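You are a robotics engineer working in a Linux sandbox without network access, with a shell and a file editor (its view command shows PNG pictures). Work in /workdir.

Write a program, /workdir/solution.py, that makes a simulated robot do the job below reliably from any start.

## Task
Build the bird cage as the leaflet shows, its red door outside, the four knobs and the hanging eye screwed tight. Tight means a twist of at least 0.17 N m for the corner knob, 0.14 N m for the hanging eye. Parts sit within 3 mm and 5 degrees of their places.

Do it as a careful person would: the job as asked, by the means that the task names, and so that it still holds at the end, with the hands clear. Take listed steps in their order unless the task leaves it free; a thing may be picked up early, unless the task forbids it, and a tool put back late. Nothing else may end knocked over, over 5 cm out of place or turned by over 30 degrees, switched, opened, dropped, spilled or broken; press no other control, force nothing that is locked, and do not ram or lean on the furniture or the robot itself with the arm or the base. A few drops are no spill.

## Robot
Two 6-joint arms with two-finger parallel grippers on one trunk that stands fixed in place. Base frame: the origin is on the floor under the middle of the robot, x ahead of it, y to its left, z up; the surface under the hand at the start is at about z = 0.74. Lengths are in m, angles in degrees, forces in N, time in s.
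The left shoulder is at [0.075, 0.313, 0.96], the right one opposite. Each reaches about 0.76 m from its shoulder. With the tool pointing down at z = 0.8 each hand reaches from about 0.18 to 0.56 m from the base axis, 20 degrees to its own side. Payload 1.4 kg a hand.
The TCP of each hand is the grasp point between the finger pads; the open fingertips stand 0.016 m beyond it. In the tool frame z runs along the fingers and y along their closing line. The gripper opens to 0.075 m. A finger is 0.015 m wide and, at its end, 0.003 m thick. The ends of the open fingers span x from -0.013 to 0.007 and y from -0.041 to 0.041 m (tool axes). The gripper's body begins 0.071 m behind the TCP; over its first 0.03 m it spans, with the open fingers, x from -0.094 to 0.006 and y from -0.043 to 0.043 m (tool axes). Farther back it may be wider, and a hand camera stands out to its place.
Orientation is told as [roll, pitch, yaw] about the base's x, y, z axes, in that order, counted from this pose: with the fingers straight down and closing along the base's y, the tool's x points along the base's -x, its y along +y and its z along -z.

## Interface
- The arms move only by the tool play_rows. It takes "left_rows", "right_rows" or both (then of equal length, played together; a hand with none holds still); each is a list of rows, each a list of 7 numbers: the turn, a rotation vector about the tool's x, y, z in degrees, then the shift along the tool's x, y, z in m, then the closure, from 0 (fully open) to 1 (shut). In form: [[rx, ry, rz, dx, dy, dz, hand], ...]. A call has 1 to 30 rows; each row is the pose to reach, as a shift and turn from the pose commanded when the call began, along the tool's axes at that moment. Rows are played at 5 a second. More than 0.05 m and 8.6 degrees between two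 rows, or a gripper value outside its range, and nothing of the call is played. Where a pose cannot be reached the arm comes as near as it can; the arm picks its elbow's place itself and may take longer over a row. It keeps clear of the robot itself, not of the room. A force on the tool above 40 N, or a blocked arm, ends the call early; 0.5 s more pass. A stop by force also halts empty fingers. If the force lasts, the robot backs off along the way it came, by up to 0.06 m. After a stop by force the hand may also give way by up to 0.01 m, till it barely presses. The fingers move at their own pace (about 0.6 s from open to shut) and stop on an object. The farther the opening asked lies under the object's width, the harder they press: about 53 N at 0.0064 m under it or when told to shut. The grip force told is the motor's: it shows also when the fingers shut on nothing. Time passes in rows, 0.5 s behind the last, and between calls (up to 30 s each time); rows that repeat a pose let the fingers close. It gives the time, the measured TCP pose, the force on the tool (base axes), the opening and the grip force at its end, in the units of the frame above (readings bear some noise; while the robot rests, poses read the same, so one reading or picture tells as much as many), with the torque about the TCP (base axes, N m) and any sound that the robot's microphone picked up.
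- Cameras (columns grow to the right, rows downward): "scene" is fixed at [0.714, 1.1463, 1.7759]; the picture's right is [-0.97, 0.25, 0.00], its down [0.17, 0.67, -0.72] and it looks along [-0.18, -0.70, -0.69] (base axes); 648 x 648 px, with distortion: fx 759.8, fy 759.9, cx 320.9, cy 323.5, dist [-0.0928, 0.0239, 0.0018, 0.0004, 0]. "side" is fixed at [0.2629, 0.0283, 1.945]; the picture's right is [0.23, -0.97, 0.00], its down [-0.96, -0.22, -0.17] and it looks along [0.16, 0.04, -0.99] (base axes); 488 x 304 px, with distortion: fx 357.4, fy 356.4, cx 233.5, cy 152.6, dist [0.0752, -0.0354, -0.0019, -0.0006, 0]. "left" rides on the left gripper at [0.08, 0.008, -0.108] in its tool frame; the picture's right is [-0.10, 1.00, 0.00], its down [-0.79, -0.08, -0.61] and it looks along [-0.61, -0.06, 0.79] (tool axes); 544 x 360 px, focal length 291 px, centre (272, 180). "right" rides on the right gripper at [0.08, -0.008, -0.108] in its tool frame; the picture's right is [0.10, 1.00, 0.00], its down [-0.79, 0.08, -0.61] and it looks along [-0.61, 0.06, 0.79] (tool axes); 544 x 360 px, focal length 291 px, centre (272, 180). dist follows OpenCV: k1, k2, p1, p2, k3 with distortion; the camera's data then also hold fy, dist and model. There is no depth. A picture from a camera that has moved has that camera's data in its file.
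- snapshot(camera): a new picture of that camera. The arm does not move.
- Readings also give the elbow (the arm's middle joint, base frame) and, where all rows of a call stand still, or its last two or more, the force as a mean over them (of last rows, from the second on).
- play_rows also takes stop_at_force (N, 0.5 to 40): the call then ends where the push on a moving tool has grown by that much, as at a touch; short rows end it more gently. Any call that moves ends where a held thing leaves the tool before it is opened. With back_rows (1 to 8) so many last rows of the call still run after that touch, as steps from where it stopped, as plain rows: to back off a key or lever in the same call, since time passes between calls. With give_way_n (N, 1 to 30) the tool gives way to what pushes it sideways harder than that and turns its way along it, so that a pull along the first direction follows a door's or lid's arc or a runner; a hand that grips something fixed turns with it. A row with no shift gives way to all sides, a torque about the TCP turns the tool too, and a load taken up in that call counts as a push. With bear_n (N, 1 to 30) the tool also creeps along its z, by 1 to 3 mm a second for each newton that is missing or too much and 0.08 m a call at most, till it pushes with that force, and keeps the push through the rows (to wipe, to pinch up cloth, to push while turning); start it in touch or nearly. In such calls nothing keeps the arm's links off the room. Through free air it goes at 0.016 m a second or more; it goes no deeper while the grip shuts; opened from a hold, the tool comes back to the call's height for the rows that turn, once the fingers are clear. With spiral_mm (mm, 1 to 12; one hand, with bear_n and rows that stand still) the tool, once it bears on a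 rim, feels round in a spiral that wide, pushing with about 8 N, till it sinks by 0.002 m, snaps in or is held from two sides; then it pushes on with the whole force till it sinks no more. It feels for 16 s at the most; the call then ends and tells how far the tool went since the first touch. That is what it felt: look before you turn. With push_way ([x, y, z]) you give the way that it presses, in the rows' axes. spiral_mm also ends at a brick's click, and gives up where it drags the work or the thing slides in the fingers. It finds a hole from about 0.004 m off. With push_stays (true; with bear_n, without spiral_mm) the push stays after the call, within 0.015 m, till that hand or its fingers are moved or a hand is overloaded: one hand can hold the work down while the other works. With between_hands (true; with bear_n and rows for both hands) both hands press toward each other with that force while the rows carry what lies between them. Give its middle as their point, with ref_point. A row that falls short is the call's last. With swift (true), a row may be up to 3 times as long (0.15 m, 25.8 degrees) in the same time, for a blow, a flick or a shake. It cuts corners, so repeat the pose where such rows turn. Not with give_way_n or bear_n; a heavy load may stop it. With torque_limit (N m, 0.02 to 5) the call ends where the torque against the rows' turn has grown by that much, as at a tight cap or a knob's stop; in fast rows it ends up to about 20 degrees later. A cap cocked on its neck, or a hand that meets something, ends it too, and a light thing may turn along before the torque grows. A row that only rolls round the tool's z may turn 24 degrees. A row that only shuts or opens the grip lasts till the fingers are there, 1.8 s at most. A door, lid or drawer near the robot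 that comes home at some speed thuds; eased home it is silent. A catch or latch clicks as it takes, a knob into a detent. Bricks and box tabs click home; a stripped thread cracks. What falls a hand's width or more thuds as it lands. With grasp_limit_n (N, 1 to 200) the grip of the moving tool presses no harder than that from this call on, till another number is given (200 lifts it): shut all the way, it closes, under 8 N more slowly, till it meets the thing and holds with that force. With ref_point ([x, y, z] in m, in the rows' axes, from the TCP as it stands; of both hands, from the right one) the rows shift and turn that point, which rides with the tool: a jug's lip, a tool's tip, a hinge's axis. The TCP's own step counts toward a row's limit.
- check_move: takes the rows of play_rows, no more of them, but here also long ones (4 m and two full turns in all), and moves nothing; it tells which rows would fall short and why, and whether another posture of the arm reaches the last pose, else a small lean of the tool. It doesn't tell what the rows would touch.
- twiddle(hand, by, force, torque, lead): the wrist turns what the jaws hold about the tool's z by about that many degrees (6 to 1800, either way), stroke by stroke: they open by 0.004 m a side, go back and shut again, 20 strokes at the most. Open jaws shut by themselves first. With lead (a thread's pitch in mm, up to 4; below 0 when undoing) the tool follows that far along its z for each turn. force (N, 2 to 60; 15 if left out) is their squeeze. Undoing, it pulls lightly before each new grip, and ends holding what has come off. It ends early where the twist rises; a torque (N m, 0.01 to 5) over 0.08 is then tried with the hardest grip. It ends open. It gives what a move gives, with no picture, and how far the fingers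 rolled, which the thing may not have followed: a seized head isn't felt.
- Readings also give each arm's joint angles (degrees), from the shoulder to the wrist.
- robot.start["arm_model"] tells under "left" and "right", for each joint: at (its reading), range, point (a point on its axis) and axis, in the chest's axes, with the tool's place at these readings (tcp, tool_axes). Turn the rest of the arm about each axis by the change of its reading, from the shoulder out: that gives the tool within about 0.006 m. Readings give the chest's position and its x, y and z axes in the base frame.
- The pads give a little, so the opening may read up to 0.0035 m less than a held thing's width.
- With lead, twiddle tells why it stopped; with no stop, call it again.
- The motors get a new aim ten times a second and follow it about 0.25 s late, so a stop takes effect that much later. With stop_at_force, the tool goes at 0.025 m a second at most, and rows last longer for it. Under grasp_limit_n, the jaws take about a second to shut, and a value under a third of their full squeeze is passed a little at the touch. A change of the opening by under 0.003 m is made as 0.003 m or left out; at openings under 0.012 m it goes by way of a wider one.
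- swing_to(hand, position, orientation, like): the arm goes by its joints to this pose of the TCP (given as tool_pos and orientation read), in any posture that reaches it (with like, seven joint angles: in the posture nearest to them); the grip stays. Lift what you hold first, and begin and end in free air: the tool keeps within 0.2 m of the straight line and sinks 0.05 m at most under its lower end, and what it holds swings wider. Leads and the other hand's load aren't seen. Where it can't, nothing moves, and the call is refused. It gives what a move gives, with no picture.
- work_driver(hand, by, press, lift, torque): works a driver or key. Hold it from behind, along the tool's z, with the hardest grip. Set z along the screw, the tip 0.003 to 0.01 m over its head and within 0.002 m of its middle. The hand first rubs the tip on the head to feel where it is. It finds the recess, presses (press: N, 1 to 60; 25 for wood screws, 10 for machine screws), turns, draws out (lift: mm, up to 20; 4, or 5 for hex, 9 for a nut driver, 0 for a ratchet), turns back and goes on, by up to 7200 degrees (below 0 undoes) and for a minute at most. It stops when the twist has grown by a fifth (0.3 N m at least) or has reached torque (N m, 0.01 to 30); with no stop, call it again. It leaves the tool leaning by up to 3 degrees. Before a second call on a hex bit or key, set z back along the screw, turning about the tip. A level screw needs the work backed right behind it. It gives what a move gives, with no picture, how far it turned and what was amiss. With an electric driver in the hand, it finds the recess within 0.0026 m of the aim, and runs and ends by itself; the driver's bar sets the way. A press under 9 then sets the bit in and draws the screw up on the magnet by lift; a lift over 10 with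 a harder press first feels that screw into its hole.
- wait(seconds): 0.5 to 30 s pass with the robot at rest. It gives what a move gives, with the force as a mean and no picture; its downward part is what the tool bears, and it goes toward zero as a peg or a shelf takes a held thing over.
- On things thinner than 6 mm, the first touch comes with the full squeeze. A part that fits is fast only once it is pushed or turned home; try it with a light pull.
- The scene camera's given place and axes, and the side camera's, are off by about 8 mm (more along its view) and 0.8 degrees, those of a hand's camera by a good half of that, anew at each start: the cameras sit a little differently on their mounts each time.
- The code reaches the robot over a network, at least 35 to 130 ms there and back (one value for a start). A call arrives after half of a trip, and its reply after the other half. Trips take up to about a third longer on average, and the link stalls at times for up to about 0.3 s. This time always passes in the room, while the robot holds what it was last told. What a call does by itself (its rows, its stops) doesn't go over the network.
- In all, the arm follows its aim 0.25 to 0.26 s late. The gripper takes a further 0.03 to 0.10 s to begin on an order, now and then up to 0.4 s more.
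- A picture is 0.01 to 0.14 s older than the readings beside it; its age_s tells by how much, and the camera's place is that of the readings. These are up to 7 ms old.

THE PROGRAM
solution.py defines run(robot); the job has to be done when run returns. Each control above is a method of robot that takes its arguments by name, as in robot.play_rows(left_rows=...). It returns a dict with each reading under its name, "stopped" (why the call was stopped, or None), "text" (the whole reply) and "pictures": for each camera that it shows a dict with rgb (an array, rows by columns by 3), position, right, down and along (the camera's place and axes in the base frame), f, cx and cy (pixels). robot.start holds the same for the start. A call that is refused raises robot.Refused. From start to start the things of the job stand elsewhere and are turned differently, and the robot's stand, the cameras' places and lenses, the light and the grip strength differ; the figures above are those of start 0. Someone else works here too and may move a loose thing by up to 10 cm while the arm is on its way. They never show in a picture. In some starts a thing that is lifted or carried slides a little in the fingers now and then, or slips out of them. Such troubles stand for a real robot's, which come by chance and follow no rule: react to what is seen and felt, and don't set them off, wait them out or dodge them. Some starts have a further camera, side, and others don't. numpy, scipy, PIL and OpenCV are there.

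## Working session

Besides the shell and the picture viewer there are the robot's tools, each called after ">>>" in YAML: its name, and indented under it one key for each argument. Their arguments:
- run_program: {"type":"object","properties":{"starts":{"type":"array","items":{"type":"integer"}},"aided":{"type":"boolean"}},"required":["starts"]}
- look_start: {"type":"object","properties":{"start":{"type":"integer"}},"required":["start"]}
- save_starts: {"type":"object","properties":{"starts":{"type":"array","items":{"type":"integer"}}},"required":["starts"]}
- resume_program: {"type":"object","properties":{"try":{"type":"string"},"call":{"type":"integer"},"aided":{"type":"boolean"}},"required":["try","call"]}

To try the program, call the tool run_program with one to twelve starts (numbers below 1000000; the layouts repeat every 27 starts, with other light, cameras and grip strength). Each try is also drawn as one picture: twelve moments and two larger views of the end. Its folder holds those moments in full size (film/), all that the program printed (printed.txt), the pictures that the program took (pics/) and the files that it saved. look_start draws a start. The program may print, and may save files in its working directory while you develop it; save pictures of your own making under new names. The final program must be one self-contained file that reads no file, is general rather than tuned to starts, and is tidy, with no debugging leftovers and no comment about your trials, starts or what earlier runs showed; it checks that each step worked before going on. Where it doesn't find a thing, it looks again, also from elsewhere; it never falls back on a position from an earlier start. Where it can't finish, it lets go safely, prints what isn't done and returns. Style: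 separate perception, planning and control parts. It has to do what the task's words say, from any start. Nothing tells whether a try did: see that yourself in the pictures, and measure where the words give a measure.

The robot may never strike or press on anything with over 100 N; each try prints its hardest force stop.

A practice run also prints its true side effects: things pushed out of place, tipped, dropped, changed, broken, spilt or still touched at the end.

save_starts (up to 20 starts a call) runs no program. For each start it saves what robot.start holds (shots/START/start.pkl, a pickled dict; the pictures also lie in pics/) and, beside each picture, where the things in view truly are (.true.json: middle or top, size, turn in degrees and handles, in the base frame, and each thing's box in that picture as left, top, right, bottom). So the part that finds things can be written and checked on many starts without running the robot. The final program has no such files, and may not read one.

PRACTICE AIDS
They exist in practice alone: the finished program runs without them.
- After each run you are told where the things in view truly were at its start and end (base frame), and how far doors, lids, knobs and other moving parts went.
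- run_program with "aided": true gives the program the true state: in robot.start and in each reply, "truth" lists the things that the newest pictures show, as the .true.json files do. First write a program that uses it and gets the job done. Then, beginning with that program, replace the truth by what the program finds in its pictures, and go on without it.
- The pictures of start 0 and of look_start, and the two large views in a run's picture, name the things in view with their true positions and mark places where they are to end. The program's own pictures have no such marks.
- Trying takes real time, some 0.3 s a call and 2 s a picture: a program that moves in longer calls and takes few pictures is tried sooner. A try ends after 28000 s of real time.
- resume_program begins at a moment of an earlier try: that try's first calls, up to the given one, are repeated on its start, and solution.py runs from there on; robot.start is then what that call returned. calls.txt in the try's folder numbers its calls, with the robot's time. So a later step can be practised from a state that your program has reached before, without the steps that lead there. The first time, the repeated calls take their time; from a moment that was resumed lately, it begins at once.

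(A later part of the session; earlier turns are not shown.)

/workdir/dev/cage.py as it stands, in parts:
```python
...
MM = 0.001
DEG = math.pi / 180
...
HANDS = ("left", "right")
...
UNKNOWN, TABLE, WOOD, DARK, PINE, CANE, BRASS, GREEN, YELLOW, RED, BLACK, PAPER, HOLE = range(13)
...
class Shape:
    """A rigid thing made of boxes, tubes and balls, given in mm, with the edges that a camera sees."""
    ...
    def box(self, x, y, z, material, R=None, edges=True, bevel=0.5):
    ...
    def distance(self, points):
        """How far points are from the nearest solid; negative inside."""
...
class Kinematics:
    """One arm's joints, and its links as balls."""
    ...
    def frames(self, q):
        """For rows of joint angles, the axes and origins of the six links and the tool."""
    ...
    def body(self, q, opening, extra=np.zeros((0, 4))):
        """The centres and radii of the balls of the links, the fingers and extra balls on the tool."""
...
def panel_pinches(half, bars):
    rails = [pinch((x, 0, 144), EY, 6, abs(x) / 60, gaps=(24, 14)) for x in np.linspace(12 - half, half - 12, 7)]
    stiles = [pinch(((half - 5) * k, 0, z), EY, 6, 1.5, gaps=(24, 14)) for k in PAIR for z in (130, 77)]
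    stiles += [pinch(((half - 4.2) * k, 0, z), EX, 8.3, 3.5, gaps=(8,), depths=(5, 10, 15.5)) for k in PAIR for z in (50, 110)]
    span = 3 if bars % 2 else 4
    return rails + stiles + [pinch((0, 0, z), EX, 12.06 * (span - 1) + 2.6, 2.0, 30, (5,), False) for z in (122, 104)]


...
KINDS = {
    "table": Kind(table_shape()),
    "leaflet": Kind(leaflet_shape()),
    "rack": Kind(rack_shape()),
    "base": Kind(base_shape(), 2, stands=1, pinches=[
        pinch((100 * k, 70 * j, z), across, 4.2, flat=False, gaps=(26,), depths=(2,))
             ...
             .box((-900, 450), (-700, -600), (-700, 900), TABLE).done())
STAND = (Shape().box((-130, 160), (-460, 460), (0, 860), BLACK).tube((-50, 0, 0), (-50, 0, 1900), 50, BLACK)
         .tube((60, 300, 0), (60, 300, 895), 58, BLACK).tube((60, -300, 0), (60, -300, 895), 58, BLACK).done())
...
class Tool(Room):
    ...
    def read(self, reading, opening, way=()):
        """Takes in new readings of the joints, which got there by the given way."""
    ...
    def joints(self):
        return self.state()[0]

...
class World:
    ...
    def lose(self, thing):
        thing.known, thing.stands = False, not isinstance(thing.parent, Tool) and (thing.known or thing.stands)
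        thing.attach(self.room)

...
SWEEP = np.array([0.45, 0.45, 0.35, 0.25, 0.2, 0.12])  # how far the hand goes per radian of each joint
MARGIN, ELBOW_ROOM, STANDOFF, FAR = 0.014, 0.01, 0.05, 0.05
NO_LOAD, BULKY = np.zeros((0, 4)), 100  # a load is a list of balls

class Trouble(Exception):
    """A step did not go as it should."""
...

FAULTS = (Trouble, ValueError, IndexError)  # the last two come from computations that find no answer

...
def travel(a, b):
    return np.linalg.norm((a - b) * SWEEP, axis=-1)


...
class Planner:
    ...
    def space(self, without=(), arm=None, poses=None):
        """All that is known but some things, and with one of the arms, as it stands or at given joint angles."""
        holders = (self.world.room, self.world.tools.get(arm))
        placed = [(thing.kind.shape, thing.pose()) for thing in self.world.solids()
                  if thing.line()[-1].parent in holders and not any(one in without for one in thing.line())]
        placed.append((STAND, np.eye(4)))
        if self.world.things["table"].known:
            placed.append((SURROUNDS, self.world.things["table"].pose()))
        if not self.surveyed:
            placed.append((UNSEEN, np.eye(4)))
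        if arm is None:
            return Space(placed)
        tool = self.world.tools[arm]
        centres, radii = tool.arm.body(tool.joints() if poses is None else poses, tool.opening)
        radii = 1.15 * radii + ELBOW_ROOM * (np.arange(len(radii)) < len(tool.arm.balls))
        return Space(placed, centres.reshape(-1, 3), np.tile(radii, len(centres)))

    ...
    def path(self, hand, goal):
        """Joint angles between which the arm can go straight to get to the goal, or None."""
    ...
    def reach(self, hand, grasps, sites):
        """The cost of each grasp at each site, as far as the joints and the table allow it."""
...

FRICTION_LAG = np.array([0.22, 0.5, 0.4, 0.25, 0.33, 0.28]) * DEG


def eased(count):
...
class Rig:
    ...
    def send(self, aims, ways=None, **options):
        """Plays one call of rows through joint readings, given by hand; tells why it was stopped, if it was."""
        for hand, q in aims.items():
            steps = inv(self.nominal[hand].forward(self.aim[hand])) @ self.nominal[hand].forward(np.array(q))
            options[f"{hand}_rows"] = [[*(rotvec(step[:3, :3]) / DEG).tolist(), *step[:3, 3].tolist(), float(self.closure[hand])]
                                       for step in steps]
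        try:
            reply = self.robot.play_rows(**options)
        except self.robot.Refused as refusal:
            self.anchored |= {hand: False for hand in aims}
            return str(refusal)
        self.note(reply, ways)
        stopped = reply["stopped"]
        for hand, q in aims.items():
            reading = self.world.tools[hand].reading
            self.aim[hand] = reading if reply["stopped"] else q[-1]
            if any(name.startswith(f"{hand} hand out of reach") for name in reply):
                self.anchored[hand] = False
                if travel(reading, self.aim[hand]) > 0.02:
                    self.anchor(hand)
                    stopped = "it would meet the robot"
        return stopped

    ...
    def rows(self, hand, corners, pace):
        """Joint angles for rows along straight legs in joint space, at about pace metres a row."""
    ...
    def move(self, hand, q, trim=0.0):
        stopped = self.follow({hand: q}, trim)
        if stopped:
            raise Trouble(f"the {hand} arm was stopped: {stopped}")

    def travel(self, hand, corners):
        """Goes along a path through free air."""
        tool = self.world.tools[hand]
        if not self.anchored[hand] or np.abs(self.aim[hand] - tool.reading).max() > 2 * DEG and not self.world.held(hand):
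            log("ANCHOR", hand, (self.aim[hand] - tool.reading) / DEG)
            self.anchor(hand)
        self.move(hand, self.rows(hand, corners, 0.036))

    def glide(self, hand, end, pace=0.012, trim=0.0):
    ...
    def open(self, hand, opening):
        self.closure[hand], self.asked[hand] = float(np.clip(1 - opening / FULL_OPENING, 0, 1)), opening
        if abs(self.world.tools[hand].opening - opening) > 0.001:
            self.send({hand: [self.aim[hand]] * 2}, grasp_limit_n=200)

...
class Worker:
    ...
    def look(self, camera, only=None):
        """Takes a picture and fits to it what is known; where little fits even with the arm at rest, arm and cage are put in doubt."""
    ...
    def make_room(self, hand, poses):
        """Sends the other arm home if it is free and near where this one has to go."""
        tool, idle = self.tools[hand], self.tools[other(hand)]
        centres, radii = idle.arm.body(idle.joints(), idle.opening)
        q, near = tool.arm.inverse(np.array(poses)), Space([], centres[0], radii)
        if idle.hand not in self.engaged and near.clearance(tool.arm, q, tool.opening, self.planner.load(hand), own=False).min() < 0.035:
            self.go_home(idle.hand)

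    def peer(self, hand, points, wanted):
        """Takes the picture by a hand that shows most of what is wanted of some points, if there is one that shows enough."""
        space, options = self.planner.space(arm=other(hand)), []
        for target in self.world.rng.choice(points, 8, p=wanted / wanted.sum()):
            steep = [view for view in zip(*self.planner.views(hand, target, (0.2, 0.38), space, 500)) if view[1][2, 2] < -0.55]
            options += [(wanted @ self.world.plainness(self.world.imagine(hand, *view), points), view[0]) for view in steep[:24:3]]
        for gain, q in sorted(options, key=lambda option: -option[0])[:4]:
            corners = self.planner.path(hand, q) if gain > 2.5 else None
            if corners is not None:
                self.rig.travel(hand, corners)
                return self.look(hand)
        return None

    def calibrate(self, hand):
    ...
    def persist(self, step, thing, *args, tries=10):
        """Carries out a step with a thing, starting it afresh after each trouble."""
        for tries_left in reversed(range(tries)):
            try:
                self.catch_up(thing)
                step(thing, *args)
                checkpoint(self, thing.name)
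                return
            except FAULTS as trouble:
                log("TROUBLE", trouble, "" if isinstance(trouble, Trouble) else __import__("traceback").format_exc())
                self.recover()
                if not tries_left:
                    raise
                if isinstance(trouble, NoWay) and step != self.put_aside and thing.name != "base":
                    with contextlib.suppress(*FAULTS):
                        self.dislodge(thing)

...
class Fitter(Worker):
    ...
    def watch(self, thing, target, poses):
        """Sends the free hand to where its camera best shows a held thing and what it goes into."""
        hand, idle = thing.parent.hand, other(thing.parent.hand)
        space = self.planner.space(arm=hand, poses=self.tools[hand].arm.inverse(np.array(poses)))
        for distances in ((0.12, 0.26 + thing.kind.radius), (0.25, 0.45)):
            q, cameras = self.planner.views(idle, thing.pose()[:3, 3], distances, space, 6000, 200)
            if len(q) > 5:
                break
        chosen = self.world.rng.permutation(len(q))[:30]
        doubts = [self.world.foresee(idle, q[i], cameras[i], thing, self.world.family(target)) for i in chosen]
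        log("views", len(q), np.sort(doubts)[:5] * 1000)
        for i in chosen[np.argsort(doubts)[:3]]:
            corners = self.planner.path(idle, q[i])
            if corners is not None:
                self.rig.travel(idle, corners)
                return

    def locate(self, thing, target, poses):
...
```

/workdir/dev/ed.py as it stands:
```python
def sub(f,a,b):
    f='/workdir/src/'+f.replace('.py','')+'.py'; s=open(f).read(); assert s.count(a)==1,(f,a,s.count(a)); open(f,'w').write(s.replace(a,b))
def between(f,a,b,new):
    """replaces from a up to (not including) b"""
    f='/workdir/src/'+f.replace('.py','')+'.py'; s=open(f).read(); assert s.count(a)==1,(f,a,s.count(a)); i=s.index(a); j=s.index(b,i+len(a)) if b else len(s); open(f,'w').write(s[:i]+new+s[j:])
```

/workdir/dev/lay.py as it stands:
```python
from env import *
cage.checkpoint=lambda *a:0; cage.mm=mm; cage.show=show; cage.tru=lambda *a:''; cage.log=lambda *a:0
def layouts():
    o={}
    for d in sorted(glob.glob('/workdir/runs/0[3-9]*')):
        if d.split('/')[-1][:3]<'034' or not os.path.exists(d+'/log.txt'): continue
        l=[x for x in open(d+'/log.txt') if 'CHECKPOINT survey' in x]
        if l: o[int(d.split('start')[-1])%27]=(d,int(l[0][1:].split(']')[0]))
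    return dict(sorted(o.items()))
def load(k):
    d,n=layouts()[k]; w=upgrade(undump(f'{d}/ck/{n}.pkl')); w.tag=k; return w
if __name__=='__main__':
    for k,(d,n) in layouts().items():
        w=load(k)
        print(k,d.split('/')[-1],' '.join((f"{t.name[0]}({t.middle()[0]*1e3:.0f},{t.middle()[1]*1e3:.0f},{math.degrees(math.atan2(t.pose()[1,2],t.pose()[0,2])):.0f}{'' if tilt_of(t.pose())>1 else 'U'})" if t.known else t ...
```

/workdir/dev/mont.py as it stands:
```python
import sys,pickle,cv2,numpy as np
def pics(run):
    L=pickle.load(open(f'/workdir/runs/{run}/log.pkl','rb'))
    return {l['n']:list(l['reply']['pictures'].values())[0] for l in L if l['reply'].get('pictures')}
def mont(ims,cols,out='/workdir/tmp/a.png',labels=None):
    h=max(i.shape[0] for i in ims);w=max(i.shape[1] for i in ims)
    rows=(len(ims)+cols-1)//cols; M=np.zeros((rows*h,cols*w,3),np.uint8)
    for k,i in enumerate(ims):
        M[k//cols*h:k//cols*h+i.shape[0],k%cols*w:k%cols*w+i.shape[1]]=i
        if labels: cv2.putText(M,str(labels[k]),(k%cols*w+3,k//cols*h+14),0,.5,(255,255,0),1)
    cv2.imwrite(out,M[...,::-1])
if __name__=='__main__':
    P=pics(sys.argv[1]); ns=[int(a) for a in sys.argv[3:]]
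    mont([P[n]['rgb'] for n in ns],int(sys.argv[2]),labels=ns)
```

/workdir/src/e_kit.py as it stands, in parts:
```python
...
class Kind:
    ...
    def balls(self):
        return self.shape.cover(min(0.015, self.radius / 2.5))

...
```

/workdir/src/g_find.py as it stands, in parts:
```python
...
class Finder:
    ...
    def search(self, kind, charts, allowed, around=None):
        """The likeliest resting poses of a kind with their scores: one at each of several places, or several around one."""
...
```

```bash
cd /workdir; cat src/c_arm.py; cat dev/meet.py | head -50
```

```text
# ---------------------------------------------------------------------------- geometry: the arms

LIMITS = np.array([[-148, 173], [-88, 118], [2, 175], [-88, 88], [2, 178], [-118, 118]]) * DEG
UPPER_ARM, FOREARM, WRIST_LINK = 0.264, np.array([-0.06, 0, 0.245]), 0.0741
WRIST_TO_TCP = np.array([0.044, 0, 0.1663])
TOOL_DOWN = np.diag([-1.0, 1.0, -1.0])
FULL_OPENING = 0.075
# A finger's profile in mm: z, x of the straight edge, x of the flared edge, thickness, pad's setback.
FINGER = np.array([
    (13.8, 6.6, -5.4, 2.5, 0.2), (10.8, 6.5, -7.7, 3.3, 0.15), (5.8, 6.4, -12.4, 4.2, 0.15), (-2.2, 6.4, -19.8, 5.65, 0.35),
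    (-12.2, 6.5, -28.2, 7.4, 0.9), (-22.2, 6.7, -37.1, 11.4, 1.5), (-32.2, 6.7, -44.8, 15.55, 1.8),
    (-44.2, 6.8, -53.5, 20.6, 1.9), (-56.0, 6.8, -88.0, 24.0, 1.9)])
# The links' masses: link, centre of mass, kg.
MASSES = ((1, (0, 0, 0.13), 0.6), (2, (-0.05, 0, 0.12), 0.6), (3, (0, 0, 0.04), 0.35), (5, (0, 0, 0), 0.35),
          (6, (-0.04, 0, -0.11), 0.7))


def tool_axes(pitch, yaw, roll=0.0):
    """The tool leaning by pitch from straight down toward the heading yaw, rolled about its fingers."""
    return rot_z(yaw) @ rot_y(-pitch) @ TOOL_DOWN @ rot_z(roll)


def turns(axis, angles):
    """Rotation matrices about a coordinate axis, one for each angle."""
    R, i, j = np.zeros((len(angles), 3, 3)), (axis + 1) % 3, (axis + 2) % 3
    R[:, axis, axis], R[:, i, i], R[:, j, j] = 1, np.cos(angles), np.cos(angles)
    R[:, j, i], R[:, i, j] = np.sin(angles), -np.sin(angles)
    return R


def chain(a, b, radius, count):
    return [(*p, radius) for p in np.linspace(a, b, count)]


class Kinematics:
    """One arm's joints, and its links as balls."""

    def __init__(self, hand):
        self.side = 1 if hand == "left" else -1
        self.foot = pose((0.06, 0.3 * self.side, 0.96))
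        self.mount = pose((0.0797, 0.0077 * self.side, -0.1085), Rotation.from_matrix([
            (-0.0975 * self.side, -0.787, -0.6092), (0.9952, -0.077 * self.side, -0.0597 * self.side),
            (0, -0.6121, 0.7907)]).as_matrix())
        body = [(x, y, -84, 20) for x in (-77, -44, -11) for y in (-27, 0, 27)] + [(-44, 0, z, 31) for z in (-118, -145, -172)]
        body += [(-82, 0, -110, 16), (88, 8 * self.side, -118, 19)] + chain((-8, 0, -121), (70, 7 * self.side, -119), 7, 8)
        links = [(1, chain((0, 0, 60), (0, 0, 264), 47, 5)), (2, chain((-45, 0, 30), (-60, 0, 215), 38, 6)),
                 (3, [(0, -12, 0, 36), (0, 12, 0, 36), (-52, 0, 30, 26), (-60, 0, 72, 36)]), (6, body)]
        self.link = np.concatenate([np.full(len(balls), link) for link, balls in links])
        self.balls = np.vstack([balls for _, balls in links]) * MM
        finger = []
        for z in (12.8, 9.5, 5.8, 1.5, -4, -11, -20, -31, -44, -57):
            front, back, thick = (np.interp(-z, -FINGER[:, 0], FINGER[:, k]) for k in (1, 2, 3))
            count = int((front - back) / max(thick, 5)) + 1
            finger += chain((front - thick / 2, thick / 2, z), (back + thick / 2, thick / 2, z), thick / 2, count)
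        self.finger = np.array(finger + [(-6, 12, -72, 13), (-44, 12, -72, 13), (-80, 12, -72, 13)]) * MM

    def frames(self, q):
        """For rows of joint angles, the axes and origins of the six links and the tool."""
        q = np.atleast_2d(q)
        R = [self.foot[:3, :3] @ turns(2, -self.side * q[:, 0])]
        p = [np.tile(self.foot[:3, 3], (len(q), 1))]
        for k, offset in ((1, (0.02, 0, 0)), (2, (0, 0, UPPER_ARM)), (3, FOREARM)):
            p.append(p[-1] + R[-1] @ offset)
            R.append(R[-1] @ turns(1, q[:, k]))
        p += [p[-1] + R[-1][:, :, 2] * WRIST_LINK] * 2
        R.append(R[-1] @ turns(0, -self.side * q[:, 4]))
        R.append(R[-1] @ turns(1, q[:, 5]))
        R.append(R[-1] @ rot_x(self.side * math.pi / 2))
        p.append(p[-1] + R[-1] @ WRIST_TO_TCP)
        return np.stack(R, 1), np.stack(p, 1)

    def forward(self, q):
        """The tool's pose for joint angles, or a stack of poses for rows of them."""
        R, p = self.frames(q)
        T = np.tile(np.eye(4), (len(R), 1, 1))
        T[:, :3, :3], T[:, :3, 3] = R[:, 6], p[:, 6]
        return T if np.ndim(q) == 2 else T[0]

    def axes(self, R):
        return np.stack([-self.side * R[:, 0, :, 2], R[:, 1, :, 1], R[:, 2, :, 1], R[:, 3, :, 1],
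                         -self.side * R[:, 4, :, 0], R[:, 5, :, 1]], 1)

    def jacobian(self, q):
        """The tool's shift and turn for each joint's turn."""
        R, p = self.frames(q)
        axes = self.axes(R)[0]
        return np.vstack([np.cross(axes, p[0, 6] - p[0, :6]).T, axes.T])

    def weight(self, q):
        """The torque that the arm's own weight puts on each joint."""
        R, p = self.frames(q)
        axes, torque = self.axes(R), np.zeros((len(R), 6))
        for link, centre, mass in MASSES:
            arms = (p[:, link] + R[:, link] @ centre)[:, None] - p[:, :6]
            torque += (axes * np.cross(arms, -9.8 * mass * EZ)).sum(2) * (np.arange(6) <= link)
        return torque.reshape(np.shape(q))

    def inverse(self, T):
        """Joint angles for a pose of the tool or a stack of them; nan where the arm is too short."""
        stack = inv(self.foot) @ T.reshape(-1, 4, 4)
        wrist = stack[:, :3, 3] - stack[:, :3, :3] @ WRIST_TO_TCP
        heading = np.arctan2(wrist[:, 1], wrist[:, 0])
        R = turns(2, -heading) @ stack[:, :3, :3]
        sway = np.arccos(np.clip(-self.side * R[:, 1, 2], -1, 1))
        lean = wrap(np.arctan2(R[:, 0, 2], R[:, 2, 2]) - 2.2) + 2.2
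        rest = turns(0, self.side * sway) @ turns(1, -lean) @ R @ rot_x(-self.side * math.pi / 2)
        out = np.hypot(wrist[:, 0], wrist[:, 1]) - 0.02 - WRIST_LINK * np.sin(lean)
        up, fore = wrist[:, 2] - WRIST_LINK * np.cos(lean), np.linalg.norm(FOREARM)
        cos = (out ** 2 + up ** 2 - UPPER_ARM ** 2 - fore ** 2) / (2 * UPPER_ARM * fore)
        bend = np.where(np.abs(cos) <= 1, np.arccos(np.clip(cos, -1, 1)), np.nan)
        shoulder = np.arctan2(out, up) - np.arctan2(fore * np.sin(bend), UPPER_ARM + fore * np.cos(bend))
        elbow = bend + math.atan2(-FOREARM[0], FOREARM[2])
        q = np.stack([-self.side * heading, shoulder, elbow, lean - shoulder - elbow, sway,
                      np.arctan2(rest[:, 0, 2], rest[:, 0, 0])], 1)
        return q.reshape(T.shape[:-2] + (6,))

    def fingers(self, opening):
        one = self.finger + (0, opening / 2, 0, 0)
        return np.vstack([one, one * (1, -1, 1, 1)])

    def body(self, q, opening, extra=np.zeros((0, 4))):
        """The centres and radii of the balls of the links, the fingers and extra balls on the tool."""
        R, p = self.frames(q)
        balls = np.vstack([self.balls, self.fingers(opening), extra])
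        link = np.concatenate([self.link, np.full(len(balls) - len(self.link), 6)])
        centres = np.empty((len(R), len(balls), 3))
        for k in (1, 2, 3, 6):
            centres[:, link == k] = balls[link == k, :3] @ R[:, k].transpose(0, 2, 1) + p[:, k, None]
        return centres, balls[:, 3]


def joint_room(q):
    """How far joint angles are from their stops and from a stretched elbow or wrist; negative when out of reach."""
    room = np.minimum(q - LIMITS[:, 0], LIMITS[:, 1] - q).min(-1)
    straight = np.minimum(q[..., 2] - 22 * DEG, 75 * DEG - np.abs(q[..., 4] - math.pi / 2)) / 2
    return np.nan_to_num(np.minimum(room, straight), nan=-1.0)

from lay import *
for f in glob.glob('/workdir/runs/038_start45/ck/T1[4-8]*.pkl')+glob.glob('/workdir/runs/038_start45/ck/T509.pkl')+glob.glob('/workdir/runs/038_start47/ck/T258.pkl')+glob.glob('/workdir/runs/038_start45/ck/T983.pkl'):
    w=undump(f); a,b=[t.arm.body(t.joints(),t.opening) for t in w.tools.values()]
    D=cdist(a[0][0],b[0][0])-a[1][:,None]-b[1]; L=np.r_[w.tools['left'].arm.link,[7]*(len(D)-len(w.tools['left'].arm.link))]
    o=[]
    for i in (1,2,3,6,7):
        for j in (1,2,3,6,7):
            d=D[L==i][:,L==j].min()
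            if d<.09: o.append(f'{i}-{j}:{d*1e3:.0f}')
    i,j=np.unravel_index(D.argmin(),D.shape)
    print(f[-22:],*o,'|',(w.tools['left'].arm.balls[i]*1e3).round() if L[i]<7 else 'f',(w.tools['right'].arm.balls[j]*1e3).round() if L[j]<7 else 'f')
```

```bash
cd /workdir/dev; cat > t2.py <<'E'
from env import *
import re
K={h:Kinematics(h) for h in HANDS}
for d in sorted(glob.glob('/workdir/runs/04[0-6]*')):
    if not os.path.exists(d+'/trace.txt'): continue
    for blk in open(d+'/trace.txt').read().split('\n#'):
        m=re.search(r'(\w+) hand out of reach.*would meet ([^;]*);',blk)
        if not m: continue
        q={h:np.delete(eval(re.search(h+r'_joint angles: (.*)',blk).group(1)),2)*DEG for h in HANDS}; op={h:float(re.search(h+r'_opening: (.*)',blk).group(1)) for h in HANDS}
        a,b=[K[h].body(q[h],op[h]) for h in HANDS]; L=np.r_[K['left'].link,[7]*(len(a[1])-len(K['left'].link))]
        nm=lambda i,h:f"{L[i]}{(K[h].balls[i,:3]*1e3).round().astype(int).tolist() if L[i]<7 else ''}"
        if 'other' in m.group(2):
            D=cdist(a[0][0],b[0][0])-a[1][:,None]-b[1]; i,j=np.unravel_index(D.argmin(),D.shape)
            o=[f'{i}-{j}:{D[L==i][:,L==j].min()*1e3:.0f}' for i in (1,2,3,6,7) for j in (1,2,3,6,7) if D[L==i][:,L==j].min()<D.min()+.025]
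            print(d[-12:],blk.split()[0],m.group(1),*o,'|',nm(i,'left'),nm(j,'right'))
        else:
            h=m.group(1); c,r=(a if h=='left' else b); D=STAND.distance(c[0])-r; D[L<2]=9; i=D.argmin()
            print(d[-12:],blk.split()[0],h,m.group(2),round(D[i]*1e3),nm(i,h),(c[0][i]*1e3).round())
E
python t2.py
```

```text
/040_start85 446 left the robot's body 28 7 [170. 115. 888.]
/040_start85 447 left the robot's body 28 7 [170. 115. 887.]
/040_start85 526 left 3-2:46 6-2:51 7-2:46 7-3:43 7-6:45 | 7 3[0, 12, 0]
/040_start85 702 left 3-1:66 3-2:61 6-2:45 7-2:43 | 7 2[-51, 0, 104]
041_start107 877 right the robot's body 2 6[88, -8, -118] [181. 115. 833.]
041_start107 1086 right the robot's body 32 7 [ 202. -262.  866.]
/041_start85 267 left 3-2:60 6-2:43 7-2:40 7-3:44 | 7 2[-54, 0, 141]
/041_start96 309 right 7-3:9 7-6:-4 7-7:8 | 7 6[-77, 27, -84]
/041_start96 314 right 7-3:9 7-6:-10 7-7:2 | 7 6[-77, 27, -84]
/041_start96 319 right 7-3:6 7-6:-12 7-7:-2 | 7 6[-77, 27, -84]
/041_start96 324 right 7-3:3 7-6:-13 7-7:-5 | 7 6[-77, 27, -84]
044_start115 249 left 3-2:41 6-2:36 7-2:38 | 6[-77, 27, -84] 2[-54, 0, 141]
044_start117 196 right 6-2:2 6-3:15 7-6:26 | 6[88, 8, -118] 2[-57, 0, 178]
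044_start117 255 left 6-2:63 7-2:43 | 7 2[-54, 0, 141]
044_start117 268 left 3-2:48 6-2:31 7-2:25 | 7 2[-54, 0, 141]
044_start117 282 left 7-2:20 7-3:24 | 7 2[-60, 0, 215]
044_start117 284 left 6-2:43 7-2:22 7-3:21 | 7 3[0, 12, 0]
044_start150 1283 right the robot's body 2 6[88, -8, -118] [181. 181. 836.]
045_start217 332 right 2-3:27 3-3:17 3-6:22 3-7:22 6-6:24 6-7:18 | 3[0, -12, 0] 3[-60, 0, 72]
045_start224 652 left the robot's body 0 6[88, 8, -118] [178. 308. 864.]
045_start224 658 left the robot's body -3 6[88, 8, -118] [175. 313. 866.]
045_start224 660 left the robot's body -6 6[88, 8, -118] [173. 313. 864.]
045_start224 667 left the robot's body -1 6[88, 8, -118] [178. 316. 863.]
045_start224 674 left the robot's body -4 6[88, 8, -118] [174. 312. 867.]
045_start224 681 left the robot's body -3 6[88, 8, -118] [174. 313. 866.]
045_start224 688 left the robot's body -3 6[88, 8, -118] [175. 312. 866.]
045_start224 695 left the robot's body -3 6[88, 8, -118] [175. 313. 866.]
045_start224 702 left the robot's body -3 6[88, 8, -118] [175. 312. 866.]
045_start225 258 left 3-2:35 6-2:27 6-3:49 7-2:24 7-3:31 7-6:39 | 7 2[-57, 0, 178]
045_start225 275 left 3-2:41 6-2:30 7-2:21 7-3:37 7-6:41 | 7 2[-57, 0, 178]
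045_start228 299 left 3-1:40 3-2:50 | 3[-60, 0, 72] 1[0, 0, 264]
045_start228 301 left 3-1:40 3-2:50 | 3[-60, 0, 72] 1[0, 0, 264]
046_start252 52 right the robot's body 3 6[88, -8, -118] [ 182. -137.  828.]
046_start252 57 right the robot's body 4 6[88, -8, -118] [ 183. -138.  827.]
046_start252 269 left 3-2:22 6-2:25 6-3:43 7-2:22 7-3:28 7-6:26 | 3[-60, 0, 72] 2[-51, 0, 104]
046_start252 284 left 6-2:34 7-2:21 7-3:23 | 7 2[-54, 0, 141]
046_start252 296 left 3-1:68 3-2:61 6-1:64 6-2:49 7-1:64 7-2:46 | 7 2[-54, 0, 141]
046_start252 313 left 3-1:30 3-2:47 7-2:49 7-3:50 7-6:31 | 3[-60, 0, 72] 1[0, 0, 213]
046_start252 315 left 3-1:31 3-2:45 6-2:54 7-2:48 7-3:48 7-6:30 | 7 6[88, -8, -118]
046_start252 319 left 3-1:37 7-6:14 | 7 6[88, -8, -118]
046_start252 321 left 3-1:36 7-6:18 | 7 6[88, -8, -118]
046_start252 325 left 3-1:37 7-6:16 | 7 6[88, -8, -118]
046_start252 327 left 3-1:36 3-2:43 7-6:19 | 7 6[88, -8, -118]
046_start252 331 left 3-1:36 3-2:42 7-6:21 | 7 6[88, -8, -118]
046_start252 333 left 3-1:36 3-2:42 7-6:21 | 7 6[88, -8, -118]
046_start252 337 left 3-1:36 3-2:41 7-6:20 | 7 6[88, -8, -118]
046_start252 339 left 3-1:37 3-2:42 7-6:20 | 7 6[88, -8, -118]
046_start252 343 left 3-1:37 3-2:42 7-6:20 | 7 6[88, -8, -118]
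046_start252 345 left 3-1:37 3-2:42 7-6:20 | 7 6[88, -8, -118]
046_start252 349 left 3-1:37 3-2:41 7-6:20 | 7 6[88, -8, -118]
046_start252 351 left 3-1:36 3-2:42 7-6:22 | 7 6[88, -8, -118]
046_start266 253 left 3-1:56 3-2:38 6-2:49 7-2:48 7-3:42 7-6:42 | 3[-60, 0, 72] 2[-48, 0, 67]
```

```bash
cd /workdir/dev; cat > t2.py <<'E'
from env import *
import re
K={h:Kinematics(h) for h in HANDS}; Q=[];ev=[]
for d in sorted(glob.glob('/workdir/runs/04[0-6]*')):
    if not os.path.exists(d+'/trace.txt'): continue
    for blk in open(d+'/trace.txt').read().split('\n#'):
        if 'left_joint angles' not in blk: continue
        Q.append([np.delete(eval(re.search(h+r'_joint angles: (.*)',blk).group(1)),2)*DEG for h in HANDS]); ev.append(d[-3:]+':'+blk.split()[0] if 'meet the other' in blk else '')
Q=np.array(Q); ev=np.array(ev); np.savez('/workdir/tmp/q.npz',Q=Q,ev=ev); print(len(Q))
def segs(h,q):
    R,p=K[h].frames(q); t=np.linspace(0,1,12)[None,:,None]; at=lambda k,v:p[:,k]+R[:,k]@(np.array(v)*MM)
    S=[(p[:,1],p[:,2]),(p[:,2],p[:,3]),(p[:,3],p[:,4]),(p[:,4],at(6,(-44,0,-71))),(at(6,(-20,0,-71)),p[:,6]),(at(6,(0,0,-118)),at(6,(88,0,-118)))]
    return [a[:,None]+(b-a)[:,None]*t for a,b in S]
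A,B=segs('left',Q[:,0]),segs('right',Q[:,1]); N='UFWHTC'
D=np.array([[np.linalg.norm(a[:,:,None]-b[:,None],axis=3).min((1,2)) for b in B] for a in A]); D=np.minimum(D,D.transpose(1,0,2))*1e3
ok=(ev=='')&(np.roll(ev,1)=='')
P=[(i,j) for i in range(6) for j in range(i,6)]
lo={p:np.percentile(D[p][ok],.02) for p in P}
print(' '.join(f'{N[i]}{N[j]}:{D[i,j][ok].min():.0f}/{lo[i,j]:.0f}' for i,j in P))
for k in np.flatnonzero(ev!='')[:24]: print(ev[k],*[f'{N[i]}{N[j]}:{D[i,j,k]:.0f}' for i,j in P if D[i,j,k]<lo[i,j]+12])
E
python t2.py
```

```text
41607
UU:279/292 UF:131/145 UW:131/145 UH:133/153 UT:141/154 UC:124/134 FF:146/158 FW:139/152 FH:116/128 FT:87/98 FC:66/87 WW:136/160 WH:114/122 WT:59/74 WC:79/104 HH:89/91 HT:59/64 HC:63/69 TT:8/12 TC:50/56 CC:56/63
t85:526 FH:127
t85:702 FH:139
t85:267 FH:128
t96:309 WH:121 HT:70
t96:314 WH:117 HT:66
t96:319 WH:116 HT:65
t96:324 WH:116 HT:64
115:249 FH:130
117:196 FT:107 FC:66 WH:134 WT:60 WC:79 HT:60 TC:53
117:255 UH:159 FT:107
117:268 FH:117
117:282 FH:115 FT:86
117:284 FH:114 FT:87
217:332 FW:144 FH:124 WW:144 WH:101 HH:101
225:258 FW:162 FH:113 WH:133
225:275 FH:115 WH:131
228:299
228:301
252:269 FW:154 FH:121 WH:133 TC:61
252:284 FH:117 FT:100
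252:296 FH:132
252:313 FF:162 FW:154
252:315 FF:161 FW:152
252:319 FF:161 FW:151 TC:56
```

```bash
cd /workdir; grep -h "route short 2\|route long\|route doorway.*seat" runs/046*/log.txt | cut -c1-90 | sort -k3,4 | awk '{$1="";$2="";print}' | tr '\n' ';' | cut -c1-2600; echo; awk -F'[][]' '$2>=590 && $2<=650' runs/046_start256/log.txt | grep -vE "views|doubt|POSTS" | cut -c1-150 | head -40
```

```text
  doorway 7.5 l[0,0,104]p39>air r[0,0,144]p45>seat;  doorway 7.6 l[0,0,104]p71>air r[0,0,144]p45>seat;  doorway 7.8 l[0,0,104]p84>air r[0,0,144]p45>seat;  doorway 7.8 l[0,0,104]p106>air r[0,0,144]p60>seat;  doorway 7.9 l[0,0,104]p39>air r[0,0,144]p30>seat;  doorway 8.1 l[0,0,104]p71>air r[0,0,144]p45>seat;  doorway 8.1 l[0,0,104]p38>air r[0,0,144]p30>seat;  doorway 8.2 l[0,0,104]p79>air r[0,0,144]p45>seat;  doorway 8.2 l[0,0,104]p102>air r[0,0,144]p60>seat;  doorway 8.2 l[0,0,104]p85>air r[0,0,144]p45>seat;  doorway 8.5 l[0,0,104]p74>air r[0,0,144]p45>seat;  long 2.5 l[0,0,104]p60>seat;  long 2.6 l[0,0,104]p60>seat;  long 2.6 l[0,0,104]p60>seat;  long 2.6 l[0,0,104]p60>seat;  long 2.7 l[0,0,104]p60>seat;  long 2.7 l[0,0,104]p60>seat;  long 2.8 l[0,0,104]p60>seat;  long 2.8 l[0,0,104]p60>seat;  long 2.8 l[0,0,104]p60>seat;  long 2.9 l[0,0,104]p60>seat;  long 2.9 l[0,0,104]p60>seat;  short 2 1.5 l[0,0,144]p45>seat;  short 2 4.5 l[-51,0,144]p60>seat;  short 2 8.3 l[-58,0,77]p64>air r[17,0,144]p45>seat;  short 2 9.4 l[-58,0,77]p49>air r[17,0,144]p60>seat;  short 2 8.3 l[-58,0,77]p47>air r[17,0,144]p45>seat;  short 2 8.4 l[-59,0,110]p84>air r[0,0,144]p45>seat;  short 2 8.5 l[-59,0,110]p113>air r[0,0,144]p45>seat;  short 2 2.9 l[-17,0,144]p45>seat;  short 2 8.5 l[-59,0,110]p82>air r[0,0,144]p45>seat;  short 2 8.6 l[-59,0,110]p100>air r[0,0,144]p45>seat;  short 2 8.9 l[-59,0,110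]p80>air r[0,0,144]p60>seat;  short 2 10.0 l[-59,0,50]p72>air r[0,0,144]p45>seat;  short 2 10.6 l[59,0,50]p66>air r[-34,0,144]p45>seat;  short 2 10.9 l[-59,0,110]p72>air r[0,0,144]p45>seat;  short 2 11.2 l[59,0,110]p57>air r[0,0,144]p60>seat;

[593]   judge [array([1.53, 0.52])]
[593]   left [0.0 0.6 -0.0 | -0.2 0.1 0.2] ERR [-1.4 -0.5  0.7] tilt e0.2 t0 yaw e0.2 t0 true [-98.4   1.4  98. ]
[593] CHECKPOINT short 1 1411s 1623r 303c 356M 244m
[593] route short 2 8.9 l[-59,0,110]p80>air r[0,0,144]p60>seat
[599] TROUBLE the left hand does not get to the short 2 
[604] route short 2 10.0 l[-59,0,50]p72>air r[0,0,144]p45>seat
[610] TROUBLE the left hand does not get to the short 2 
[614] route short 2 10.6 l[59,0,50]p66>air r[-34,0,144]p45>seat
[620] TROUBLE the left hand does not get to the short 2 
[624] route short 2 10.9 l[-59,0,110]p72>air r[0,0,144]p45>seat
[631] at [0.5 -0.3 -2.5 | -0.1 0.0 0.0] -8.3
[632] TROUBLE the left hand missed the short 2 
[643] ANCHOR left [-0.26  1.53 -2.03  1.52  0.4  -0.98]
[650]    score short 2 18.1 [561. 327. 824.] 0
[650] found short 2 [561.23 326.98 823.7 ] [561.62 322.37 823.25] 0
[650] route short 2 11.2 l[59,0,110]p57>air r[0,0,144]p60>seat
```

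```bash
cd /workdir/dev; grep -n ELBOW_ROOM ../src/*.py; cat > e.py <<'E'
from ed import *
sub('e_kit','EX, 8.3, 3.5, gaps','EX, 8.3, 8.0, gaps')
sub('e_kit','Shape().box((-130, 160), (-460, 460), (0, 860), BLACK)','Shape().box((-130, 170), (-460, 460), (0, 870), BLACK)')
sub('h_plan','''MARGIN, ELBOW_ROOM, STANDOFF, FAR = 0.014, 0.01, 0.05, 0.05
''','''MARGIN, STANDOFF, FAR = 0.014, 0.05, 0.05
LINK_ROOM = np.array([0, 0.028, 0.028, 0.018, 0, 0, 0.01])  # what the robot wants kept free round each link of the other arm
''')
sub('h_plan','''        radii = 1.15 * radii + ELBOW_ROOM * (np.arange(len(radii)) < len(tool.arm.balls))
''','''        radii = 1.15 * radii + np.pad(LINK_ROOM[tool.arm.link], (0, len(radii) - len(tool.arm.link)))
''')
sub('h_plan','''FAULTS = (''','''class Barred(Trouble):
    """The robot would not follow a path that brought it too near to itself."""


FAULTS = (''')
sub('i_ctrl','''stopped = "it would meet the robot"''','''stopped = MEETING''')
sub('i_ctrl','''0.33, 0.28]) * DEG
''','''0.33, 0.28]) * DEG
MEETING = "it would meet the robot"
''')
sub('i_ctrl','''            raise Trouble(f"the {hand} arm was stopped: {stopped}")''','''            raise (Barred if stopped == MEETING else Trouble)(f"the {hand} arm was stopped: {stopped}")''')
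sub('i_ctrl','''        """Goes along a path through free air."""''','''        """Goes along a path through free air, or back along it if it is barred."""''')
sub('i_ctrl','''        self.move(hand, self.rows(hand, corners, 0.036))
''','''        rows = self.rows(hand, corners, 0.036)
        try:
            self.move(hand, rows)
        except Barred:
            self.move(hand, rows[travel(rows, tool.joints()).argmin()::-1])
            raise
''')
sub('k_fit','''        for i in chosen[np.argsort(doubts)[:3]]:
            corners = self.planner.path(idle, q[i])
            if corners is not None:
                self.rig.travel(idle, corners)
                return
''','''        return any(self.try_view(idle, q[i]) for i in chosen[np.argsort(doubts)[:4]])
''')
sub('j_job','''        for gain, q in sorted(options, key=lambda option: -option[0])[:4]:
            corners = self.planner.path(hand, q) if gain > 2.5 else None
            if corners is not None:
                self.rig.travel(hand, corners)
                return self.look(hand)
        return None
''','''        options.sort(key=lambda option: -option[0])
        return self.look(hand) if any(gain > 2.5 and self.try_view(hand, q) for gain, q in options[:4]) else None
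''')
sub('j_job','''    def peer(self, hand''','''    def try_view(self, hand, q):
        """Moves an arm to joint angles if it has a free way there, and tells whether it had."""
        corners = self.planner.path(hand, q)
        with contextlib.suppress(Barred):
            if corners is not None:
                self.rig.travel(hand, corners)
                return True
        return False

    def peer(self, hand''')
sub('j_job','''        """Carries out a step with a thing, starting it afresh after each trouble."""
''','''        """Carries out a step with a thing, starting it afresh after each trouble, and from a new place if the thing's way is no good."""
        troubles = collections.Counter()
''')
sub('j_job','''                if isinstance(trouble, NoWay) and step != self.put_aside and thing.name != "base":
''','''                troubles[str(trouble)] += 1
                stale = troubles[str(trouble)] % 2 == 0 and thing.kind.radius < 0.05 and self.world.held_by(thing)
                if (isinstance(trouble, NoWay) or stale) and step != self.put_aside and thing.name != "base":
''')
sub('j_job','self.world.held_by(thing)','isinstance(thing.parent, Tool)')
sub('k_fit','''        return any(self.try_view(idle, q[i]) for i in chosen[np.argsort(doubts)[:4]])
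''','''        for i in chosen[np.argsort(doubts)[:4]]:
            if self.try_view(idle, q[i]):
                break
''')
E
python e.py; python - <<'E'
from env import *
print({k:round(v.radius,3) for k,v in KINDS.items()})
E
grep -n "ELBOW_ROOM" *.py | grep -v cage.py
```

```text
../src/h_plan.py:6:MARGIN, ELBOW_ROOM, STANDOFF, FAR = 0.014, 0.01, 0.05, 0.05
../src/h_plan.py:117:        radii = 1.15 * radii + ELBOW_ROOM * (np.arange(len(radii)) < len(tool.arm.balls))
{'table': np.float64(0.695), 'leaflet': np.float64(0.261), 'rack': np.float64(0.22), 'base': np.float64(0.173), 'tray': np.float64(0.108), 'cup': np.float64(0.027), 'perch': np.float64(0.05), 'post': np.float64(0.081), 'short': np.float64(0.099), 'long': np.float64(0.12), 'doorway': np.float64(0.12), 'door': np.float64(0.044), 'roof': np.float64(0.146), 'knob': np.float64(0.023), 'eye': np.float64(0.029)}
e.py:4:sub('h_plan','''MARGIN, ELBOW_ROOM, STANDOFF, FAR = 0.014, 0.01, 0.05, 0.05
e.py:8:sub('h_plan','''        radii = 1.15 * radii + ELBOW_ROOM * (np.arange(len(radii)) < len(tool.arm.balls))
```

```bash
cd /workdir/dev; cat > e.py <<'E'
from ed import *
sub('j_job','% 2 == 0 and thing.kind.radius < 0.05 and','% 2 == 0 and thing.kind.radius < 0.045 and')
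sub('j_job','own=False).min() < 0.035','own=False).min() < 0.05')
E
python e.py; (python fake.py 9 13 > /tmp/o0 2>&1 & python fake.py 23 8 > /tmp/o1 2>&1; wait); cut -c1-400 /tmp/o0 /tmp/o1; ls ../runs/046_start261/film | tail -3; for d in ../runs/046*; do echo "$(basename $d) $(grep -E "extra|screwed" $d/log.txt | sed 's/^\[[0-9]*\] *//' | awk '{if($1=="extra")printf "x%.2f ",$2; else printf "[%s z%s] ",$2,$5}')"; done
```

```text
9 80s r140 l100 r150 l140 r90 | [ 0.4 -0. ];(rough);(rough);(rough);(rough);k3 7.6 rp52>T;c1.1;Bl[-10  -7  15]p30 r[10  7 15]p60 up35;(rough);k2 9.2 lp47>T;short 2 8.3 lp61>air rp45;doorway 7.6 lp58>air rp45;door 7.5 lp86>air rp15
13 96s r130 r140 l90 l140 l90 | [0.41 0.  ];(rough);(rough);(rough);(rough);k4 7.8 lp55>T;(rough);(rough);(rough);c1.3;Bl[10 -7 15]p60 r[-10   7  15]p45 up35;(rough);k3 10.6 lp51>T;(rough);door 10.7 lp37>T;short 2 13.2 lp102>air rp45;doorway 7.7 lp56>air rp45;door 7.9 lp97>air rp30;k3 16.5 lp82>air rp30
23 71s l110 r140 r130 l140 l90 | [0.41 0.01];(rough);k1 7.7 lp54>T;(rough);k2 8.0 lp54>T;c3.6;Bl[-10   7  15]p45 r[10 -7 15]p75 up35;cup 2 5.8 rp45>T rp0;short 2 13.0 lp82>air rp80>air lp45;doorway 7.8 lp106>air rp60;door 6.0 lp88>air rp15;(rough);k4 7.3 lp32>T
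8 98s r130 l90 r140 l140 l90 | [0.4 0. ];(rough);k1 7.5 rp0>T;(rough);k3 7.1 lp0>T;c1.0;Bl[10  7 15]p45 r[-10  -7  15]p60 up35;doorway 7.8 lp45>air rp45;door 6.2 lp74>air rp15;(rough);k4 7.4 lp35>T;(rough);k4 7.6 lp25>T
09_2887s.png
10_3213s.png
11_3619s.png
046_start243 x0.26 [2 z1.4] x0.21 [2 z1.5] x0.27 [2 z1.0] x0.28 [2 z1.5] x0.33 [2 z1.0] 
046_start252 
046_start254 x0.22 [2 z1.7] x0.30 [2 z1.5] x0.24 [2 z2.4] x0.32 [2 z1.9] x0.49 [2 z1.7] 
046_start256 x0.27 [2 z1.2] x0.26 [2 z1.8] x0.24 [2 z1.1] x0.27 [2 z1.0] x0.43 [2 z0.9] 
046_start260 
046_start261 x0.24 [2 z1.1] x0.08 [2 z0.4] x0.24 [2 z1.5] x0.21 [2 z1.8] x0.36 [2 z1.5] 
046_start262 x0.27 [2 z1.3] x0.24 [2 z1.8] x0.26 [2 z1.5] x0.20 [2 z1.6] x0.64 [2 z1.0] 
046_start263 x0.25 [2 z0.6] x0.22 [2 z1.0] x0.25 [2 z1.5] x0.30 [2 z1.7] x0.60 [2 z1.2] 
046_start264 x0.19 [2 z1.2] x0.21 [2 z1.0] x0.28 [2 z1.8] x0.40 [2 z1.8] x0.47 [2 z1.0] 
046_start265 x0.23 [2 z0.7] x0.27 [2 z1.1] x0.28 [2 z2.1] x0.26 [2 z0.8] x0.59 [2 z0.5] 
046_start266 x0.23 [2 z1.0] x0.28 [2 z2.3] x0.33 [2 z0.9] x0.29 [2 z1.6] x0.30 [2 z1.5] 
046_start269 x0.24 [2 z1.8] x0.32 [2 z0.9] x0.30 [2 z2.3] x0.23 [2 z0.9] x0.43 [2 z1.1] 
```

```bash
cd /workdir; ls; ls runs | tail -15; wc -l src/*.py; cat dev/build.sh; tail -3 tmp/mem.txt; ps aux | head -20
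```

```text
dev
pics
runs
shots
solution.py
src
start0
tmp
045_start229
045_start230
045_start232
046_start243
046_start252
046_start254
046_start256
046_start260
046_start261
046_start262
046_start263
046_start264
046_start265
046_start266
046_start269
   138 src/a_geom.py
   142 src/b_shape.py
   138 src/c_arm.py
   337 src/d_see.py
   265 src/e_kit.py
   437 src/f_world.py
   261 src/g_find.py
   595 src/h_plan.py
   205 src/i_ctrl.py
   397 src/j_job.py
   219 src/k_fit.py
   153 src/l_job.py
  3287 total
#!/bin/bash
# usage: build.sh experiment.py  -> dev solution.py
cd /workdir; cat src/*.py > dev/cage.py
(echo "import sys,os; os.environ['OMP_NUM_THREADS']='1'; os.environ['OPENBLAS_NUM_THREADS']='1'; sys.path.insert(0,'/workdir/dev')"; echo "import harness; from harness import *"; cat dev/$1) > solution.py
cd dev; python -c "import cage"
06:55:46 616 3367 1.80
06:56:16 635 3349 1.88
06:56:46 405 3579 1.77
USER       PID %CPU %MEM    VSZ   RSS TTY      STAT START   TIME COMMAND
root         1  0.5  0.3  69148 16084 ?        S<Ll Dec27   4:59 /process_api --firecracker-init --addr 0.0.0.0:2024 --max-ws-buffer-size 32768 --block-local-connections --log-vsock-port 5002 --control-vsock-port 5001 --listen-vsock-port 2024 --tcp-readiness-only --auth-required
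root         2  0.0  0.0      0     0 ?        S    Dec27   0:00 [kthreadd]
root         3  0.0  0.0      0     0 ?        S    Dec27   0:00 [pool_workqueue_release]
root         4  0.0  0.0      0     0 ?        I<   Dec27   0:00 [kworker/R-rcu_gp]
root         5  0.0  0.0      0     0 ?        I<   Dec27   0:00 [kworker/R-sync_wq]
root         6  0.0  0.0      0     0 ?        I<   Dec27   0:00 [kworker/R-kvfree_rcu_reclaim]
root         7  0.0  0.0      0     0 ?        I<   Dec27   0:00 [kworker/R-slub_flushwq]
root         8  0.0  0.0      0     0 ?        I<   Dec27   0:00 [kworker/R-netns]
root        10  0.0  0.0      0     0 ?        I<   Dec27   0:00 [kworker/0:0H-kblockd]
root        13  0.0  0.0      0     0 ?        I<   Dec27   0:00 [kworker/R-mm_percpu_wq]
root        14  0.0  0.0      0     0 ?        S    Dec27   0:00 [ksoftirqd/0]
root        15  0.0  0.0      0     0 ?        I    Dec27   0:08 [rcu_preempt]
root        16  0.0  0.0      0     0 ?        S    Dec27   0:00 [rcu_exp_par_gp_kthread_worker/0]
root        17  0.0  0.0      0     0 ?        S    Dec27   0:00 [rcu_exp_gp_kthread_worker]
root        18  0.0  0.0      0     0 ?        S    Dec27   0:00 [migration/0]
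root        19  0.0  0.0      0     0 ?        I<   Dec27   0:00 [kworker/R-vmap_drain]
root        20  0.0  0.0      0     0 ?        I<   Dec27   0:00 [kworker/R-vmap_drain_helpers]
root        21  0.0  0.0      0     0 ?        S    Dec27   0:00 [cpuhp/0]
root        22  0.0  0.0      0     0 ?        S    Dec27   0:00 [cpuhp/1]
```

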